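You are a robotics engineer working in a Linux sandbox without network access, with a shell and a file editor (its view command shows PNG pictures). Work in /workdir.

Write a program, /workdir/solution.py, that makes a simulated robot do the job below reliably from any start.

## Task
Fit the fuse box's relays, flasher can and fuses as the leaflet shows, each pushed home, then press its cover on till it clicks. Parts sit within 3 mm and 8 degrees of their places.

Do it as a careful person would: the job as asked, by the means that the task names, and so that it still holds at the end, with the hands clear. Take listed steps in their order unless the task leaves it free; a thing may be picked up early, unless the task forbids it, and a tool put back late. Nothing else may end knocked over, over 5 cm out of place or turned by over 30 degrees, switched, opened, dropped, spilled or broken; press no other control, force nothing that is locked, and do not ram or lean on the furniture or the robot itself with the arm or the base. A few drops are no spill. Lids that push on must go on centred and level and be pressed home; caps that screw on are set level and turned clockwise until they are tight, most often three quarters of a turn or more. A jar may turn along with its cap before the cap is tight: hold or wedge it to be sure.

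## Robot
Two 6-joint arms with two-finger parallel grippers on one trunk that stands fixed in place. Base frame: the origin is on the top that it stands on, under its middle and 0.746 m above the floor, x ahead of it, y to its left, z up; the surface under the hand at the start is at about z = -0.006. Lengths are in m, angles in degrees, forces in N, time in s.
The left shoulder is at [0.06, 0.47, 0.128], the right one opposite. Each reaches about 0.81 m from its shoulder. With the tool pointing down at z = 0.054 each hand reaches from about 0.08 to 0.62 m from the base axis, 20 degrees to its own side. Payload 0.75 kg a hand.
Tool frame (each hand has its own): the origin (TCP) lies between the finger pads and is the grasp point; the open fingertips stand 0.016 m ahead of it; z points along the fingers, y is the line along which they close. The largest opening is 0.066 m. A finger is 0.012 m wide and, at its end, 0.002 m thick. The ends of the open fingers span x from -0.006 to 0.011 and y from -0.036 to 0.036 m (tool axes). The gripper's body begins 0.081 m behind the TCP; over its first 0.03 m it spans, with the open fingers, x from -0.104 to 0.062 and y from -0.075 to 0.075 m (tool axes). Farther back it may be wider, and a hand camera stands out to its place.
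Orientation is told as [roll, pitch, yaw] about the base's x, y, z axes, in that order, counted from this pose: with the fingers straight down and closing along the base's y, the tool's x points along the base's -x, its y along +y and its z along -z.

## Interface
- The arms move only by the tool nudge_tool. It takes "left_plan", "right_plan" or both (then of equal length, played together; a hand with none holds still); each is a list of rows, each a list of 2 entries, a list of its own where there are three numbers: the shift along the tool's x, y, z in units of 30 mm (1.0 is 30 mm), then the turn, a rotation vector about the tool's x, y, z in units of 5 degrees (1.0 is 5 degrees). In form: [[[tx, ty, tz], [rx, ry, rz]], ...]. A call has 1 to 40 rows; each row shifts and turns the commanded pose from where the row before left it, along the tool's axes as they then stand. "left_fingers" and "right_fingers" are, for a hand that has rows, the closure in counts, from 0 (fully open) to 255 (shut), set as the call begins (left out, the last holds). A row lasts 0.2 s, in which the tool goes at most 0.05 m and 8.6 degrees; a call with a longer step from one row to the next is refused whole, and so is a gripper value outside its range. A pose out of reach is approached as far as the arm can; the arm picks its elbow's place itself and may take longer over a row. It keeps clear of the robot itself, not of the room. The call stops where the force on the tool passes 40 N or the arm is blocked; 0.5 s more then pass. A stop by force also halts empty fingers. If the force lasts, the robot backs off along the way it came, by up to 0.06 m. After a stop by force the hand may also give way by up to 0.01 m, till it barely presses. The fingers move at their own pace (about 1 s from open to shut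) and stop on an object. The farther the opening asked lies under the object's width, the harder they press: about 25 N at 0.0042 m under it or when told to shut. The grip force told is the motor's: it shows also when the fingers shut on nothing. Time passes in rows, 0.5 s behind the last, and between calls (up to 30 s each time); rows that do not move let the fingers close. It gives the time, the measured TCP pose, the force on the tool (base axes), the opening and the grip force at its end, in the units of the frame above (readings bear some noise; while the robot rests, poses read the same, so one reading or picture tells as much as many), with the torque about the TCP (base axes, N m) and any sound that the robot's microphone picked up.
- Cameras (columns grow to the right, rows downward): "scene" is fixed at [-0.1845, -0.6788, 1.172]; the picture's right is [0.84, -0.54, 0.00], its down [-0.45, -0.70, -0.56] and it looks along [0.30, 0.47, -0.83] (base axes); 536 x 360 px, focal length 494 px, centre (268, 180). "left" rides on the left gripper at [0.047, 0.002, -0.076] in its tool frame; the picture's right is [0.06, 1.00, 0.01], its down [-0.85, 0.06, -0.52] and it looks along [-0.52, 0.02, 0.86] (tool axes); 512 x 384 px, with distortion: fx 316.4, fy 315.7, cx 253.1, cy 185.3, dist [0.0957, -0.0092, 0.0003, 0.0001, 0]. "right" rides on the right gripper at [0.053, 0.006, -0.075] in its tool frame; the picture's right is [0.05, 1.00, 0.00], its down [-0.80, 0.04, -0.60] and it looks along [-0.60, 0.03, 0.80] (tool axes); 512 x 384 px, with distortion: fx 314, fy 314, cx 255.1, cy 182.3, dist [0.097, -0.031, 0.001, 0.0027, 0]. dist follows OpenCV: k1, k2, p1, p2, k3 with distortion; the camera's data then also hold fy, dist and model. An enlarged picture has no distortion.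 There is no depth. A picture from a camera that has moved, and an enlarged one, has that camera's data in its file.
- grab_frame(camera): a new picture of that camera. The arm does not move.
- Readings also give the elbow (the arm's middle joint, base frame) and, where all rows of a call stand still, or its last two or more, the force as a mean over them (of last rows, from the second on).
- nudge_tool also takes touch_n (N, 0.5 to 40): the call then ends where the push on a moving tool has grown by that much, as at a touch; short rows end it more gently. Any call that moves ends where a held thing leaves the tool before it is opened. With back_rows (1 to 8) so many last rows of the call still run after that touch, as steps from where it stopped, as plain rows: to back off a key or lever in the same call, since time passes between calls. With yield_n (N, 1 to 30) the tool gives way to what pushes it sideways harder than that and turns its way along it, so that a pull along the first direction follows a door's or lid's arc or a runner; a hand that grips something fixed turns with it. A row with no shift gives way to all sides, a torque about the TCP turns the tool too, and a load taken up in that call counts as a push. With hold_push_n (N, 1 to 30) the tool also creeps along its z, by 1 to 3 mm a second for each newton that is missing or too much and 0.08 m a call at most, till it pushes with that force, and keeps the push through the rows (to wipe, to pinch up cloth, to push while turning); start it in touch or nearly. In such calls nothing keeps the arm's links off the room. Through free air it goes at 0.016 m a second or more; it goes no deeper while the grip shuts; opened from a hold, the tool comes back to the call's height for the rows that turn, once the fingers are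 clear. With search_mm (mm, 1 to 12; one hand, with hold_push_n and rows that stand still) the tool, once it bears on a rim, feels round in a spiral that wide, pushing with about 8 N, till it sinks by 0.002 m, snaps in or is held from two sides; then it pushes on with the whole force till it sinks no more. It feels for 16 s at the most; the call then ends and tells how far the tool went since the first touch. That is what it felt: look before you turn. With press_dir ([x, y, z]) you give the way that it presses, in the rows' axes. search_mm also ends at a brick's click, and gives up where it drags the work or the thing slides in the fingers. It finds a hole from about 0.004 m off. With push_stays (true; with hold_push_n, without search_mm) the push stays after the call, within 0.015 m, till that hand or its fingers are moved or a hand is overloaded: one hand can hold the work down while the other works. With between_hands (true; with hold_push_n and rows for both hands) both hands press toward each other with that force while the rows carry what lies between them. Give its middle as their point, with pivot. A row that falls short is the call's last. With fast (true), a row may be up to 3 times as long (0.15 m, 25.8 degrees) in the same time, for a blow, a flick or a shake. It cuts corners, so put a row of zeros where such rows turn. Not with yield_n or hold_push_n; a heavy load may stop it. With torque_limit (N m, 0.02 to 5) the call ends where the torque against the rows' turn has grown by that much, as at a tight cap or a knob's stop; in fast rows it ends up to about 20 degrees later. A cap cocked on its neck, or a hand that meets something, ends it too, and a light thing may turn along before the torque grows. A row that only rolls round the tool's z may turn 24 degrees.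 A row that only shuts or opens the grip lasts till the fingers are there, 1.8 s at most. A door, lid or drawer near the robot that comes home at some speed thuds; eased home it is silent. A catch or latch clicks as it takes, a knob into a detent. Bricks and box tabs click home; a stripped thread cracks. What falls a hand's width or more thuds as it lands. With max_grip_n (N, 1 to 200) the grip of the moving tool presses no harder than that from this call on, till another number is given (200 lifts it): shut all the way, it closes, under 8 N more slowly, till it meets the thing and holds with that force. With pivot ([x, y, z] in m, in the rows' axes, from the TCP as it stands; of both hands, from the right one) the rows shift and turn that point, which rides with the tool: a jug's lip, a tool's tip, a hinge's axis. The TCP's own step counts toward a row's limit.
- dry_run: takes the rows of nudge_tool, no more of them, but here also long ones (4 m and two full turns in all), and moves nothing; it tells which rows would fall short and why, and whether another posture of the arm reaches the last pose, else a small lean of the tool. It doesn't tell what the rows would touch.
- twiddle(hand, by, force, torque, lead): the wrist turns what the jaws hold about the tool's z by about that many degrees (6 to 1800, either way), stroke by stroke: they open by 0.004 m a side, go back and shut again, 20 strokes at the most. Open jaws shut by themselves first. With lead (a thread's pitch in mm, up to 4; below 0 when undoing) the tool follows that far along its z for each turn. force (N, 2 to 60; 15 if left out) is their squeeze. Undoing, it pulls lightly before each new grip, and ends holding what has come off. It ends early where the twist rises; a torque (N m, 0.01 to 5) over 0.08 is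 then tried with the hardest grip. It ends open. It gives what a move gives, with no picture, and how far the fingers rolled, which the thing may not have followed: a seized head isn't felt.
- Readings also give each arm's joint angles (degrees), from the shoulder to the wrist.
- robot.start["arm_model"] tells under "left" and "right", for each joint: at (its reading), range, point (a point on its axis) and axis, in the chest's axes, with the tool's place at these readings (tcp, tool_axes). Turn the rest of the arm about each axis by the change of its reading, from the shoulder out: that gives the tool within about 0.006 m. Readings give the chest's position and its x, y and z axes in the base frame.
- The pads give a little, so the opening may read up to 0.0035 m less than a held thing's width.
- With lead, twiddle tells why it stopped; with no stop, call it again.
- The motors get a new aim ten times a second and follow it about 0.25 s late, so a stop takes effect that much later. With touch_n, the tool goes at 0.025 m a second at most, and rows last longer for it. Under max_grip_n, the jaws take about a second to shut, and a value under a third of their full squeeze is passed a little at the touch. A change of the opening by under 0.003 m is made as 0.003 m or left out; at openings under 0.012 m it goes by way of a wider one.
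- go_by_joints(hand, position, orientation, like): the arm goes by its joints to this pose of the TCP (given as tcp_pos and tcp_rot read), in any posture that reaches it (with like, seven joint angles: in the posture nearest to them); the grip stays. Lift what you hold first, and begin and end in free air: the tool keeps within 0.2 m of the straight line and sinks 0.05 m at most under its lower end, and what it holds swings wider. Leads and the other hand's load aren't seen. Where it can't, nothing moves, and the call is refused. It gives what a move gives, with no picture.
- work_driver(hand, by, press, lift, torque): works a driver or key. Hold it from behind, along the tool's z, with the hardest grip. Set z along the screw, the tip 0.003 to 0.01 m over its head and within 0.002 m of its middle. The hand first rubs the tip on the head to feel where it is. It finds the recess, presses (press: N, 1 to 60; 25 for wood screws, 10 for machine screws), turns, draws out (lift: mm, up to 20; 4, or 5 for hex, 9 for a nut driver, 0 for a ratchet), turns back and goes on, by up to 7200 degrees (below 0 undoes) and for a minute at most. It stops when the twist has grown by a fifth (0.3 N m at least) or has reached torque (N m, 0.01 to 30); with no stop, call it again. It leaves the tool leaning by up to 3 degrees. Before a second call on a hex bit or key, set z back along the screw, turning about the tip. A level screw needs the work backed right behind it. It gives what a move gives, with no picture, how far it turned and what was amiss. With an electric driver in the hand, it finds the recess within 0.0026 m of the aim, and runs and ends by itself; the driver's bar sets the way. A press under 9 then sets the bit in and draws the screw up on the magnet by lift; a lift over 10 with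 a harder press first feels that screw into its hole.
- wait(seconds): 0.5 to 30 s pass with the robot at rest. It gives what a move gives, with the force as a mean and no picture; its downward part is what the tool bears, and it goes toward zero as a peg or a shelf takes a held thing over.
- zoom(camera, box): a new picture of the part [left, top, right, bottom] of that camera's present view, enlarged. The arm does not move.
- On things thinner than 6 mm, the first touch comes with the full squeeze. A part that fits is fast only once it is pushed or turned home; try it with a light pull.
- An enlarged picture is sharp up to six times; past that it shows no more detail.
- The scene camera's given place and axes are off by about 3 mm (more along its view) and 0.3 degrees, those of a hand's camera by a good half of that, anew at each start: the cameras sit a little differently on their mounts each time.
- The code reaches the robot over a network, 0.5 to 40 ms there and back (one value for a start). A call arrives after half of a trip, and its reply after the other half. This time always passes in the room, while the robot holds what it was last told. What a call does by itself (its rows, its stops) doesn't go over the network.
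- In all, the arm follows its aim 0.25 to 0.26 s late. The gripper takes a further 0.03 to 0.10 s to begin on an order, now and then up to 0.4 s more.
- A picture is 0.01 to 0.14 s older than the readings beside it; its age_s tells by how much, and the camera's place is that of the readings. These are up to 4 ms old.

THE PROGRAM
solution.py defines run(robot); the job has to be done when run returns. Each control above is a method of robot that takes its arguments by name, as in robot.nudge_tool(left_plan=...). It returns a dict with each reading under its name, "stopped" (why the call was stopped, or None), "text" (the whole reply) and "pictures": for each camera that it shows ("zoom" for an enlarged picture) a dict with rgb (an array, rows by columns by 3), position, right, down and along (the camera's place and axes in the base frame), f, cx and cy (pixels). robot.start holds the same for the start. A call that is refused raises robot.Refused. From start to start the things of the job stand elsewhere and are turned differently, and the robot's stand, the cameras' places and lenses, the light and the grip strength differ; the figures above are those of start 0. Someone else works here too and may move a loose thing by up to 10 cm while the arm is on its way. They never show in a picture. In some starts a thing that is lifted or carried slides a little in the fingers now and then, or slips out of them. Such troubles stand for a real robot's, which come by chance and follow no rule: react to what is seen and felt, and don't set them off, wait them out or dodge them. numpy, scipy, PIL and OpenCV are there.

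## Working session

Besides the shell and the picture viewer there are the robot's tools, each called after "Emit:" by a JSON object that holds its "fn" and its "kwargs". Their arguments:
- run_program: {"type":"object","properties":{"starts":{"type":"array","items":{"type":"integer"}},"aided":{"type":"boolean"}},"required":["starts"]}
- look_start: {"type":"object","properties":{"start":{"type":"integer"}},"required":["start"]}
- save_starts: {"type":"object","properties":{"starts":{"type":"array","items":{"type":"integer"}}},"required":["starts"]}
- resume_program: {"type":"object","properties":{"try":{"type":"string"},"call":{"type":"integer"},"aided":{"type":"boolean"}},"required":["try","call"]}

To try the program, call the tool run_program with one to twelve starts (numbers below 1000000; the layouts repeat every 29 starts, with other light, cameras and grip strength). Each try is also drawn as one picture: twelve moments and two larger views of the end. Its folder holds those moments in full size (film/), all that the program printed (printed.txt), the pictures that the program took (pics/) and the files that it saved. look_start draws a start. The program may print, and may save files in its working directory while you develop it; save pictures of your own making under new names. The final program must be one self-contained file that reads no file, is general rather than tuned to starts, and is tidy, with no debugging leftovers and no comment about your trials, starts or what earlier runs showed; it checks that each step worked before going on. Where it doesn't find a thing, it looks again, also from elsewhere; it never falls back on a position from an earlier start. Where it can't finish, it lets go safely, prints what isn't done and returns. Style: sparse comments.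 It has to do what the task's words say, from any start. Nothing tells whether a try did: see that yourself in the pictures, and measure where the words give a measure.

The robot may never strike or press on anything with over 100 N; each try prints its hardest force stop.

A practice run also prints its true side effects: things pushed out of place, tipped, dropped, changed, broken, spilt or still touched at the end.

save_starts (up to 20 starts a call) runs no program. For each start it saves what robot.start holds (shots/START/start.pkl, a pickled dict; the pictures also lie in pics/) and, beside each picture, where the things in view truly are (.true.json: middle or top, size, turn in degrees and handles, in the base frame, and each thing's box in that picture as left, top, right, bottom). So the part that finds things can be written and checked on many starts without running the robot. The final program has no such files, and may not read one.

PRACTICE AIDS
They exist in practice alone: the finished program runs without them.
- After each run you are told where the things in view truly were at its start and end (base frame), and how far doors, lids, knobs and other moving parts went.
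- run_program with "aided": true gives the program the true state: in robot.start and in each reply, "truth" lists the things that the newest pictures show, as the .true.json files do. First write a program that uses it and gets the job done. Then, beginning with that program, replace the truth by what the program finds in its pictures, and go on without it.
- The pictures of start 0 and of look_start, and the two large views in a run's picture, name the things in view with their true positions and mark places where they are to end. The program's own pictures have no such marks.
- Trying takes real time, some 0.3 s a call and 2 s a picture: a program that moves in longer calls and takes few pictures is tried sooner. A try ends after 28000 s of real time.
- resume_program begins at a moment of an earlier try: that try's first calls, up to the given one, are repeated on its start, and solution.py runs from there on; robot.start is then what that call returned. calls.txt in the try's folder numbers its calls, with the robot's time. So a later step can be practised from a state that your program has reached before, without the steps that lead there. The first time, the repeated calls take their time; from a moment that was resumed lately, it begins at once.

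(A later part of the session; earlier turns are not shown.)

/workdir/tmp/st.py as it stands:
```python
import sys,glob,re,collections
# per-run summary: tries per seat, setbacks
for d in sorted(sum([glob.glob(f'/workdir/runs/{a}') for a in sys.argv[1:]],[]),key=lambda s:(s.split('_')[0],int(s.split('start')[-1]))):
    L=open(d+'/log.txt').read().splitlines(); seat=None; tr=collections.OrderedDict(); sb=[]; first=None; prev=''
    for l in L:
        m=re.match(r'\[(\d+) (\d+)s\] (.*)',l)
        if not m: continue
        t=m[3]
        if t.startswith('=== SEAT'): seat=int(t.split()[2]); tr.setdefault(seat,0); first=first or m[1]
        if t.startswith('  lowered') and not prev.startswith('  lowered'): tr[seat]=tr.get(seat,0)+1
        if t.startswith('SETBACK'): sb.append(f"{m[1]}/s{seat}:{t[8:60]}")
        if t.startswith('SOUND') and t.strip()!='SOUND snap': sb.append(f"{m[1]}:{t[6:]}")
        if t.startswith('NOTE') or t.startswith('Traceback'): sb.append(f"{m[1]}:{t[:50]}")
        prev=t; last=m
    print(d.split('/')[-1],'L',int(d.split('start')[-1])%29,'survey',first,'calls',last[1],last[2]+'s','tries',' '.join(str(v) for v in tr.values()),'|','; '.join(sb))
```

Emit:
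{"fn": "run_program", "kwargs": {"starts": [0,4,7,8,10,22], "aided": true}}

```text
start 0: the program ran to its end; ended at 1549 s after 1115 calls; force stops 0; side effects: none; picture: runs/020_start0/film.png
truly, at the start (base frame, m): fuse box middle [0.269, -0.13, 0.008], turned -94.0 degrees; red fuse middle [0.408, 0.042, -0.002], turned 113.0 degrees; yellow fuse middle [0.109, 0.145, -0.002], turned 111.0 degrees; yellow fuse middle [0.316, 0.254, -0.002], turned 178.0 degrees; green fuse middle [0.17, 0.113, -0.002], turned -174.0 degrees; blue fuse middle [0.221, 0.186, -0.002], turned -77.0 degrees; orange fuse middle [0.291, 0.068, 0.017], turned 87.0 degrees; green fuse middle [0.494, 0.106, -0.002], turned 166.0 degrees; yellow fuse middle [0.127, -0.173, -0.002], turned -174.0 degrees; orange fuse middle [0.132, 0.061, -0.002], turned 162.0 degrees; black relay middle [0.043, -0.194, 0.007], turned -157.0 degrees; white relay middle [0.417, -0.281, 0.007], turned -8.0 degrees; black relay middle [0.035, -0.265, 0.007], turned -142.0 degrees; flasher can middle [0.138, -0.079, 0.008], turned 124.0 degrees; black relay middle [0.356, -0.3, 0.007], turned -153.0 degrees; fuse box cover middle [0.401, -0.122, 0.023], turned 86.0 degrees
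truly, at the end (base frame, m): fuse box middle [0.266, -0.136, 0.008], turned -94.0 degrees; red fuse middle [0.25, -0.055, 0.027], turned -94.0 degrees; yellow fuse middle [0.247, -0.095, 0.027], turned -94.0 degrees; yellow fuse middle [0.24, -0.194, 0.027], turned 86.0 degrees; green fuse middle [0.241, -0.174, 0.027], turned 86.0 degrees; blue fuse middle [0.244, -0.135, 0.027], turned 86.0 degrees; orange fuse middle [0.239, -0.214, 0.027], turned 86.0 degrees; green fuse middle [0.246, -0.115, 0.027], turned 86.0 degrees; yellow fuse middle [0.249, -0.075, 0.027], turned 86.0 degrees; orange fuse middle [0.243, -0.154, 0.027], turned 86.0 degrees; black relay middle [0.295, -0.062, 0.03], turned 86.0 degrees; white relay middle [0.292, -0.1, 0.029], turned 86.0 degrees; black relay middle [0.284, -0.213, 0.029], turned 86.0 degrees; flasher can middle [0.287, -0.175, 0.031], turned 86.0 degrees; black relay middle [0.289, -0.138, 0.03], turned 86.0 degrees; fuse box cover middle [0.402, -0.124, 0.023], turned 86.0 degrees
Setback: the relay isn't where it lay.
Setback: the box isn't where it stood.
Setback: the box isn't where it stood.
Setback: the box isn't where it stood.
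Setback: the box isn't where it stood.
Setback: the box isn't where it stood.
Setback: the box isn't where it stood.
Setback: the box isn't where it stood.
Setback: the box isn't where it stood.
Setback: the box isn't where it stood.
Not done: all parts are fitted, but the cover hasn't clicked on.

start 4: the program ran to its end; ended at 1001 s after 729 calls; force stops 0; side effects: none; picture: runs/020_start4/film.png
truly, at the start (base frame, m): fuse box middle [0.206, -0.023, 0.007], turned 2.0 degrees; red fuse middle [0.285, 0.241, -0.004], turned -159.0 degrees; yellow fuse middle [0.122, -0.157, -0.004], turned -116.0 degrees; yellow fuse middle [0.364, 0.14, -0.004], turned -140.0 degrees; green fuse middle [0.494, 0.134, -0.004], turned 77.0 degrees; blue fuse middle [0.379, 0.076, -0.004], turned -84.0 degrees; orange fuse middle [0.156, 0.16, -0.004], turned 8.0 degrees; green fuse middle [0.149, 0.263, -0.004], turned -106.0 degrees; yellow fuse middle [0.372, 0.229, -0.004], turned 76.0 degrees; orange fuse middle [0.134, 0.089, -0.004], turned -116.0 degrees; black relay middle [0.373, -0.424, 0.006], turned 73.0 degrees; white relay middle [0.317, -0.139, 0.006], turned -46.0 degrees; black relay middle [0.126, -0.269, 0.006], turned -69.0 degrees; flasher can middle [0.363, -0.343, 0.006], turned -80.0 degrees; black relay middle [0.479, -0.231, 0.006], turned 66.0 degrees; fuse box cover middle [0.398, -0.062, 0.023], turned -79.0 degrees
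truly, at the end (base frame, m): fuse box middle [0.204, -0.024, 0.007], turned 2.0 degrees; red fuse middle [0.122, -0.05, 0.027], turned -178.0 degrees; yellow fuse middle [0.143, -0.048, 0.027], turned -178.0 degrees; yellow fuse middle [0.267, -0.044, 0.027], turned 2.0 degrees; green fuse middle [0.184, -0.047, 0.027], turned 2.0 degrees; blue fuse middle [0.205, -0.047, 0.027], turned 2.0 degrees; orange fuse middle [0.288, -0.044, 0.027], turned 2.0 degrees; green fuse middle [0.247, -0.045, 0.027], turned 2.0 degrees; yellow fuse middle [0.163, -0.048, 0.027], turned 2.0 degrees; orange fuse middle [0.226, -0.046, 0.027], turned 2.0 degrees; black relay middle [0.283, 0.003, 0.029], turned 2.0 degrees; white relay middle [0.164, 0.0, 0.029], turned -178.0 degrees; black relay middle [0.124, -0.001, 0.029], turned -178.0 degrees; flasher can middle [0.243, 0.002, 0.031], turned 2.0 degrees; black relay middle [0.204, 0.001, 0.029], turned 2.0 degrees; fuse box cover middle [0.204, -0.024, 0.043], turned -178.0 degrees
Done: all parts are pushed home and the cover has clicked on.

start 7: the program ran to its end; ended at 934 s after 673 calls; force stops 0; side effects: none; picture: runs/020_start7/film.png
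truly, at the start (base frame, m): fuse box middle [0.258, -0.102, 0.008], turned -87.0 degrees; red fuse middle [0.384, 0.157, -0.003], turned -176.0 degrees; yellow fuse middle [0.323, 0.048, -0.003], turned -5.0 degrees; green fuse middle [0.398, 0.104, -0.003], turned -15.0 degrees; blue fuse middle [0.166, -0.022, -0.003], turned -14.0 degrees; orange fuse middle [0.328, 0.239, -0.003], turned -88.0 degrees; green fuse middle [0.398, 0.209, -0.003], turned -38.0 degrees; yellow fuse middle [0.102, 0.131, -0.003], turned 127.0 degrees; orange fuse middle [0.116, 0.191, -0.003], turned 12.0 degrees; black relay middle [0.037, -0.223, 0.007], turned -105.0 degrees; white relay middle [0.423, -0.204, 0.007], turned -26.0 degrees; black relay middle [0.287, -0.403, 0.007], turned 29.0 degrees; flasher can middle [0.143, -0.129, 0.007], turned 40.0 degrees; black relay middle [0.074, -0.162, 0.007], turned 48.0 degrees; fuse box cover middle [0.428, -0.045, 0.023], turned -92.0 degrees; relay block middle [0.297, -0.296, 0.003], turned -81.0 degrees
truly, at the end (base frame, m): fuse box middle [0.255, -0.106, 0.008], turned -88.0 degrees; red fuse middle [0.23, -0.028, 0.027], turned -88.0 degrees; yellow fuse middle [0.232, -0.068, 0.027], turned 92.0 degrees; yellow fuse middle [0.236, -0.167, 0.027], turned 92.0 degrees; green fuse middle [0.233, -0.087, 0.027], turned 92.0 degrees; blue fuse middle [0.233, -0.107, 0.027], turned 92.0 degrees; orange fuse middle [0.237, -0.187, 0.027], turned 92.0 degrees; green fuse middle [0.235, -0.147, 0.027], turned 92.0 degrees; yellow fuse middle [0.231, -0.048, 0.027], turned 92.0 degrees; orange fuse middle [0.234, -0.127, 0.027], turned 92.0 degrees; black relay middle [0.275, -0.03, 0.029], turned -88.0 degrees; white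 relay middle [0.277, -0.068, 0.029], turned 92.0 degrees; black relay middle [0.281, -0.181, 0.029], turned 92.0 degrees; flasher can middle [0.28, -0.143, 0.031], turned 92.0 degrees; black relay middle [0.278, -0.105, 0.029], turned 92.0 degrees; fuse box cover middle [0.255, -0.106, 0.042], turned 92.0 degrees
Setback: the robot refused: it found no way there; nothing moved.
Done: all parts are pushed home and the cover has clicked on.

start 8: the program ran to its end; ended at 969 s after 684 calls; force stops 0; side effects: none; picture: runs/020_start8/film.png
truly, at the start (base frame, m): fuse box middle [0.251, 0.018, 0.013], turned -102.0 degrees; red fuse middle [0.29, 0.321, 0.002], turned 167.0 degrees; yellow fuse middle [0.467, 0.072, 0.002], turned 175.0 degrees; yellow fuse middle [0.231, 0.284, 0.002], turned -104.0 degrees; green fuse middle [0.132, 0.045, 0.002], turned -123.0 degrees; blue fuse middle [0.069, 0.169, 0.002], turned 76.0 degrees; orange fuse middle [0.489, 0.248, 0.002], turned 18.0 degrees; green fuse middle [0.351, 0.306, 0.002], turned 9.0 degrees; yellow fuse middle [0.459, -0.057, 0.002], turned 42.0 degrees; orange fuse middle [0.408, 0.257, 0.002], turned 33.0 degrees; black relay middle [0.093, -0.141, 0.012], turned -138.0 degrees; white relay middle [0.021, -0.181, 0.012], turned 30.0 degrees; black relay middle [0.141, -0.04, 0.012], turned 90.0 degrees; flasher can middle [0.206, -0.308, 0.012], turned 86.0 degrees; black relay middle [0.404, -0.15, 0.012], turned 148.0 degrees; fuse box cover middle [0.371, -0.001, 0.029], turned -103.0 degrees
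truly, at the end (base frame, m): fuse box middle [0.249, 0.016, 0.013], turned -103.0 degrees; red fuse middle [0.245, 0.102, 0.032], turned 77.0 degrees; yellow fuse middle [0.237, 0.061, 0.032], turned -103.0 degrees; yellow fuse middle [0.24, 0.082, 0.033], turned 77.0 degrees; green fuse middle [0.219, -0.019, 0.032], turned 77.0 degrees; blue fuse middle [0.227, 0.021, 0.033], turned 77.0 degrees; orange fuse middle [0.21, -0.059, 0.033], turned -103.0 degrees; green fuse middle [0.232, 0.042, 0.032], turned 77.0 degrees; yellow fuse middle [0.214, -0.039, 0.033], turned 77.0 degrees; orange fuse middle [0.223, 0.001, 0.032], turned 77.0 degrees; black relay middle [0.256, -0.065, 0.035], turned 77.0 degrees; white relay middle [0.281, 0.05, 0.034], turned -103.0 degrees; black relay middle [0.29, 0.088, 0.035], turned 77.0 degrees; flasher can middle [0.264, -0.027, 0.037], turned -103.0 degrees; black relay middle [0.273, 0.011, 0.035], turned -103.0 degrees; fuse box cover middle [0.249, 0.016, 0.049], turned 77.0 degrees
Setback: stopped in row 3 (right hand): the held thing left the tool.
Setback: stopped in row 3 (right hand): the held thing left the tool.
Done: all parts are pushed home and the cover has clicked on.

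start 10: the program ran to its end; ended at 2737 s after 2156 calls; force stops 1, the hardest at 40 N; side effects: none; picture: runs/020_start10/film.png
truly, at the start (base frame, m): fuse box middle [0.301, -0.145, 0.008], turned -75.0 degrees; red fuse middle [0.171, -0.057, -0.002], turned 17.0 degrees; yellow fuse middle [0.403, 0.129, -0.002], turned 139.0 degrees; yellow fuse middle [0.26, 0.002, -0.002], turned 67.0 degrees; green fuse middle [0.416, 0.197, -0.002], turned 41.0 degrees; blue fuse middle [0.149, 0.099, -0.002], turned 49.0 degrees; orange fuse middle [0.4, 0.037, -0.002], turned -53.0 degrees; green fuse middle [0.191, 0.178, -0.002], turned -178.0 degrees; yellow fuse middle [0.117, -0.136, -0.002], turned -177.0 degrees; orange fuse middle [0.239, 0.232, -0.002], turned 139.0 degrees; black relay middle [0.176, -0.117, 0.007], turned 154.0 degrees; white relay middle [0.154, -0.256, 0.007], turned -172.0 degrees; black relay middle [0.358, -0.431, 0.007], turned -116.0 degrees; flasher can middle [0.505, -0.141, 0.008], turned 137.0 degrees; black relay middle [0.488, -0.332, 0.007], turned 68.0 degrees; fuse box cover middle [0.414, -0.102, 0.023], turned -81.0 degrees
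truly, at the end (base frame, m): fuse box middle [0.297, -0.152, 0.008], turned -78.0 degrees; red fuse middle [0.26, -0.08, 0.027], turned -78.0 degrees; yellow fuse middle [0.288, -0.214, 0.027], turned -78.0 degrees; yellow fuse middle [0.264, -0.099, 0.027], turned 102.0 degrees; green fuse middle [0.272, -0.137, 0.027], turned 102.0 degrees; blue fuse middle [0.276, -0.157, 0.027], turned 102.0 degrees; orange fuse middle [0.28, -0.176, 0.027], turned 102.0 degrees; green fuse middle [0.284, -0.195, 0.027], turned 102.0 degrees; yellow fuse middle [0.269, -0.118, 0.027], turned -78.0 degrees; orange fuse middle [0.277, -0.145, 0.038], turned 100.0 degrees; black relay middle [0.335, -0.221, 0.029], turned 102.0 degrees; white relay middle [0.312, -0.111, 0.029], turned 102.0 degrees; black relay middle [0.305, -0.075, 0.029], turned -78.0 degrees; flasher can middle [0.327, -0.184, 0.032], turned 102.0 degrees; black relay middle [0.32, -0.148, 0.029], turned 102.0 degrees; fuse box cover middle [0.414, -0.102, 0.023], turned -81.0 degrees
Setback: the fuse doesn't snap home.
Setback: the fuse isn't where it lay.
Setback: stopped in row 5 (right hand): the force on the tool passed its limit at 40 N (the readings are from after the stop).
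Setback: no fuse was found.
Setback: the fuse doesn't snap home.
Setback: the fuse doesn't snap home.
Setback: the fuse doesn't snap home.
Setback: the fuse isn't where it lay.
Setback: the fuse isn't where it lay.
Setback: no fuse was found.
Setback: the fingers don't get round the fuse.
Setback: the right hand missed the fuse.
Setback: the right hand missed the fuse.
Setback: the right hand missed the fuse.
Setback: the right hand missed the fuse.
Setback: the right hand missed the fuse.
Not done: seats 14 are empty (1 to 5 take relays and can), and the cover is off.

start 22: the program ran to its end; ended at 1155 s after 849 calls; force stops 0; side effects: none; picture: runs/020_start22/film.png
truly, at the start (base frame, m): fuse box middle [0.293, 0.019, 0.007], turned -81.0 degrees; red fuse middle [0.089, 0.114, -0.004], turned 42.0 degrees; yellow fuse middle [0.116, 0.233, -0.004], turned -3.0 degrees; yellow fuse middle [0.351, 0.367, -0.004], turned 141.0 degrees; green fuse middle [0.466, 0.303, -0.004], turned -10.0 degrees; blue fuse middle [0.16, 0.253, -0.004], turned 88.0 degrees; orange fuse middle [0.129, 0.04, -0.004], turned -180.0 degrees; green fuse middle [0.394, 0.247, -0.004], turned 51.0 degrees; yellow fuse middle [0.154, 0.184, -0.004], turned 114.0 degrees; orange fuse middle [0.171, 0.098, -0.004], turned 18.0 degrees; black relay middle [0.445, -0.08, 0.006], turned -92.0 degrees; black relay middle [0.313, -0.256, 0.006], turned -104.0 degrees; flasher can middle [0.423, -0.143, 0.007], turned -78.0 degrees; black relay middle [0.315, -0.14, 0.019], turned 90.0 degrees; fuse box cover middle [0.405, 0.06, 0.022], turned -80.0 degrees; fuse block middle [0.272, 0.244, 0.002], turned 97.0 degrees
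truly, at the end (base frame, m): fuse box middle [0.286, 0.02, 0.007], turned -81.0 degrees; red fuse middle [0.251, 0.096, 0.026], turned 99.0 degrees; yellow fuse middle [0.258, 0.056, 0.027], turned -81.0 degrees; yellow fuse middle [0.274, -0.044, 0.026], turned 99.0 degrees; green fuse middle [0.271, -0.024, 0.026], turned 99.0 degrees; blue fuse middle [0.264, 0.016, 0.026], turned 99.0 degrees; orange fuse middle [0.277, -0.064, 0.027], turned 99.0 degrees; green fuse middle [0.261, 0.036, 0.026], turned 99.0 degrees; yellow fuse middle [0.255, 0.076, 0.026], turned 99.0 degrees; orange fuse middle [0.267, -0.004, 0.026], turned 99.0 degrees; black relay middle [0.322, -0.053, 0.029], turned 99.0 degrees; white relay middle [0.304, 0.062, 0.028], turned -81.0 degrees; black relay middle [0.31, 0.023, 0.028], turned -81.0 degrees; flasher can middle [0.316, -0.015, 0.031], turned -81.0 degrees; black relay middle [0.298, 0.1, 0.028], turned -81.0 degrees; fuse box cover middle [0.401, 0.063, 0.022], turned -80.0 degrees
Setback: the fingers don't get round the relay.
Setback: the box isn't where it stood.
Setback: the box isn't where it stood.
Setback: the box isn't where it stood.
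Setback: the box isn't where it stood.
Setback: the box isn't where it stood.
Setback: the box isn't where it stood.
Setback: the box isn't where it stood.
Setback: the box isn't where it stood.
Setback: the box isn't where it stood.
Not done: all parts are fitted, but the cover hasn't clicked on.
```

```bash
cd /workdir && python tmp/st.py '020*' | cut -c1-220 | head -80; wc -l src/*.py; tail -qn1 runs/020*/log.txt
```

```text
020_start0 L 0 survey 292 calls 1115 1549s tries 1 1 1 1 1 1 1 1 1 1 1 1 1 6 0 | 297/s0:the relay isn't where it lay; 971/s14:the box isn't where it stood; 982/s14:the box isn't where it stood; 993/s14:the box isn't wher
020_start4 L 4 survey 163 calls 729 1001s tries 1 2 1 1 1 1 1 1 1 1 1 1 1 1 1 | 
020_start7 L 7 survey 94 calls 673 934s tries 1 1 1 1 2 1 1 1 1 1 1 1 1 1 1 | 14:NOTE an: row 14 (row 14: the arm would meet the ro; 16/sNone:the robot refused: it found no way there; nothing mo
020_start8 L 8 survey 82 calls 684 969s tries 1 1 1 1 1 1 1 1 1 1 1 1 1 1 1 | 243/s3:stopped in row 3 (right hand): the held thing left t; 260/s3:stopped in row 3 (right hand): the held thing left t
020_start10 L 10 survey 160 calls 2156 2738s tries 1 1 1 1 1 1 1 1 1 1 3 1 1 9 | 624:NOTE no snap [-0.41  0.75 -2.55]; 662/s10:the fuse doesn't snap home; 696/s10:the fuse isn't where it lay; 886/s10:stopped in row 5 (ri
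020_start22 L 22 survey 67 calls 849 1155s tries 1 1 1 1 1 1 3 1 1 1 1 1 1 1 0 | 133:NOTE  can: row 3 (row 3: the arm would meet the ro; 137:NOTE  can: row 3 (row 3: the arm would meet the ro; 139/s1:the fingers don't ge
   107 src/a_geom.py
   164 src/b_shape.py
   204 src/c_view.py
   233 src/d_arm.py
    82 src/dev.py
    16 src/e1.py
    27 src/e2.py
    19 src/e3.py
    21 src/e4.py
    27 src/e5.py
   123 src/e_room.py
   148 src/f_box.py
   100 src/g_part.py
   101 src/h_leaflet.py
   237 src/i_find.py
   309 src/j_hands.py
   184 src/k_job.py
    72 src/lib0.py
     5 src/t1.py
    60 src/t2.py
    18 src/t3.py
     9 src/t4.py
    13 src/t5.py
    20 src/t6.py
    17 src/t7.py
  2316 total
[1115 1549s] cpu 310.2459 wall 1808.5272 11:41:45
[2156 2738s] cpu 791.6014 wall 3331.026 12:07:21
[849 1155s] cpu 122.4661 wall 1296.6117 11:33:13
[729 1001s] cpu 114.5717 wall 1107.1193 11:30:16
[673 934s] cpu 97.6485 wall 1063.9096 11:29:21
[684 969s] cpu 104.2985 wall 1094.5739 11:29:52
```

```bash
cd /workdir && cat src/k_job.py
```

```text
# ---------------------------------------------------------------- fitting

NUDGES = np.array([(0, 0), (0, 0), (0, 1.8), (0, -1.8), (1.5, 0), (-1.5, 0), (0, 0), (0, 3.2), (0, -3.2), (2.8, 0), (-2.8, 0)]) * MM


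class Fitter:
    """Sets a held part into its seat, or the cover onto the box, and pushes it home."""

    def __init__(self, room, box, hands):
        self.room, self.box, self.hands = room, box, hands

    def sight(self, arm, reach):
        """Finds the box anew in a picture, past what the hand holds."""
        view, part = arm.look(), arm.load
        opaque = apply(arm.tool @ part.held, part.shape.corners[0] if part.kind == "cover" else part.shape.hull) if part else np.zeros((0, 3))
        self.box.lost = self.box.follow(view.without(opaque, 0.002), reach) is False
        if self.box.lost:
            raise Trouble("the box isn't where it stood")
        return view

    def push(self, arm, home, point):
        """Presses harder and harder until something snaps or the force is at its limit."""
        start, force = arm.tool, 8
        height = first = deviation(start, home, point)[2]
        for _ in range(10):
            force = min(force + np.clip(35 - norm(arm.force), -3, 5), 39)
            arm.press(shift(Z * (height - first - 0.001)) @ start, force, point)
            sunk, height = height - deviation(arm.tool, home, point)[2], deviation(arm.tool, home, point)[2]
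            log("  push", force, dv(arm.tool, home, point), arm.force, arm.gap, arm.snapped)  #dbg
            if arm.snapped or sunk < 0.4 * MM and norm(arm.force) > 33 or height < -0.007:
                break
        arm.press(arm.tool, 1, point)

    def insert(self, arm, seat):
        """Ends with the part in its seat and still held; whether it is home, the snap tells."""
        TAG[0] = "insert"  #dbg
        part, cover = arm.load, seat == COVER
        effort, yaw = self.hands.planner.seating(arm, part, seat, part.held)
        if effort == np.inf or part.end != "head":
            raise Trouble(f"the {arm.side} hand can't reach the seat")

        def over(height, nudge=(0, 0)):
            return self.box.seat(seat) @ shift(np.r_[nudge, height]) @ turn(Z * yaw) @ inv(part.held)

        entry = (LEDGE if cover else BLADE) * part.unit
        self.hands.hover(arm, over(0.01))
        self.hands.check_hold(arm)
        self.sight(arm, 0.025)
        arm.glide(over(0.045))
        for nudge in np.r_[NUDGES[:7], NUDGES] * 0.6 if cover else NUDGES:
            for _ in range(3):
                arm.glide(over(entry + 0.005, nudge), 0.05)
                rep(arm, over(entry + 0.005, nudge), f"  low {nudge * 1000}")  #dbg
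                self.hands.check_hold(arm, self.sight(arm, 0.008))
                foot = apply(part.held, -Z * (0 if cover else entry))
                miss = deviation(arm.tool, over(entry + 0.005, nudge), foot)
                if norm(miss[:2]) < 0.003 and abs(miss[2]) < 0.004 and norm(miss[3:5]) < np.radians(1 if cover else 3):
                    break
            if arm.lower(over(entry, nudge), foot, 0.0045, (0.8 if cover else 1.2) * MM) > (2.4 if cover else 1.6) * MM:
                self.push(arm, over(0), part.held[:3, 3])
                if arm.snapped:
                    return
                self.hands.check_hold(arm, self.sight(arm, 0.008))
                miss = deviation(arm.tool, over(0), part.held[:3, 3])
                log("NOTE no snap", miss[:3] * 1000)  #dbg
                if miss[2] < (0.003 if cover else 0.007) and norm(miss[:2]) < 0.004:
                    return
            arm.glide(shift(Z * (deviation(over(entry), arm.tool, foot)[2] + 0.011)) @ arm.tool)
        raise Trouble(f"the {part.kind} doesn't go into its place")

    def press_head(self, arm, part, seat, axes):
        """Pushes on a part's head with the shut fingers."""
        TAG[0] = "head"  #dbg
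        self.sight(arm, 0.008)
        T = pose(axes, apply(self.box.seat(seat), Z * HEIGHT[part.kind] * part.unit)) @ shift(-TIP)
        arm.glide(shift(Z * 0.025) @ T, gap=0)
        self.hands.move_in(arm, shift(Z * 0.009) @ T, (2, 1.5, 3))
        arm.lower(shift(Z * 0.004) @ T, TIP, 0.004, 0.8 * MM)
        self.push(arm, T, TIP)
        arm.glide(shift(Z * 0.02) @ arm.tool)
        self.hands.rise(arm, WIDE)

    def fit(self, arm, seat):
        part, arm.snapped = arm.load, False
        try:
            self.insert(arm, seat)
            axes = arm.tool
            self.hands.let_go(arm)
            for _ in range(2):
                if not arm.snapped:
                    self.hands.stock.remove(part, self.box.seat(seat)[:3, 3])
                    self.press_head(arm, part, seat, axes)
            if not arm.snapped:
                raise Trouble(f"the {part.kind} doesn't snap home")
        finally:
            if arm.snapped:
                self.box.fitted[seat], arm.load = part.kind, None
                self.hands.stock.remove(part)


# ---------------------------------------------------------------- the job

class Job:
    def __init__(self, robot):
        self.arms = [Arm(robot, side) for side in SHOULDER]
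        self.arms[0].other, self.arms[1].other = self.arms[::-1]
        self.room, self.box = Room(), Box()
        self.stock = Stock(self.room, self.arms, self.box)
        self.planner = Planner(self.room, self.arms, self.box, self.stock)
        self.hands = Hands(self.room, self.arms, self.stock, self.planner)
        self.fitter = Fitter(self.room, self.box, self.hands)

    def attempt(self, step, *arguments):
        """Does a step and tells whether it worked; if not, takes the hands into free air."""
        try:
            step(*arguments)
            return True
        except Trouble as trouble:
            print(f"Setback: {trouble}.")
            log("SETBACK", trouble)  #dbg
        for _ in range(3):
            with contextlib.suppress(Trouble):
                self.hands.back_off()
                break
        return False

    def study(self):
        self.stock.plan = self.stock.plan or read_leaflet(self.room, self.arms) + [("cover", None)]
        self.stock.search(self.box.T[:2, 3], ((1, 0), (1, 1)))

    def fill(self, seat):
        checkpoint(self, seat)  #dbg
        if self.box.lost:
            self.box.place(find_box(self.room, self.arms, self.box)[2].T)
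        self.fitter.fit(self.hands.bring(seat), seat)

    def fill_all(self, seats):
        """Fills these seats; one that gives trouble again and again waits until the others are done."""
        setbacks = dict.fromkeys(seats, 0)
        while True:
            waiting = [seat for seat in seats if seat not in self.box.fitted and setbacks[seat] < 9]
            if not waiting:
                return
            seat = min(waiting, key=lambda seat: setbacks[seat] // 3)
            self.planner.variety = 0.4 * min(setbacks[seat], 5)
            if not self.attempt(self.fill, seat):
                setbacks[seat] += 3 if self.stock.hopeless else 1
                if self.hands.holder and setbacks[seat] % 3 == 0:
                    self.empty_hands()

    def empty_hands(self):
        for _ in range(3):
            if self.hands.holder:
                self.attempt(self.hands.lay_down, self.hands.holder)

    def work(self):
        for step in (lambda: calibrate(self.room, self.arms, self.box), self.study):
            if not any(self.attempt(step) for _ in range(3)):
                return
        self.assemble()

    def assemble(self):
        for seats in (sorted(range(5), key=lambda seat: self.stock.plan[seat][0] == "can"), (5, 6, 7), (8, 9, 10), (11, 12, 13)):
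            self.fill_all(seats)
        if len(self.box.fitted) == len(SEATS):
            self.fill_all([COVER])

    def finish(self):
        self.empty_hands()
        for arm in self.arms * 2:
            self.attempt(self.room.park, arm)
        empty = [str(seat + 1) for seat in range(len(SEATS)) if seat not in self.box.fitted]
        if empty:
            print(f"Not done: seats {', '.join(empty)} are empty (1 to 5 take relays and can), and the cover is off.")
        elif COVER not in self.box.fitted:
            print("Not done: all parts are fitted, but the cover hasn't clicked on.")
        else:
            print("Done: all parts are pushed home and the cover has clicked on.")


def run(robot):
    job = Job(robot)
    job.work()
    job.finish()
```

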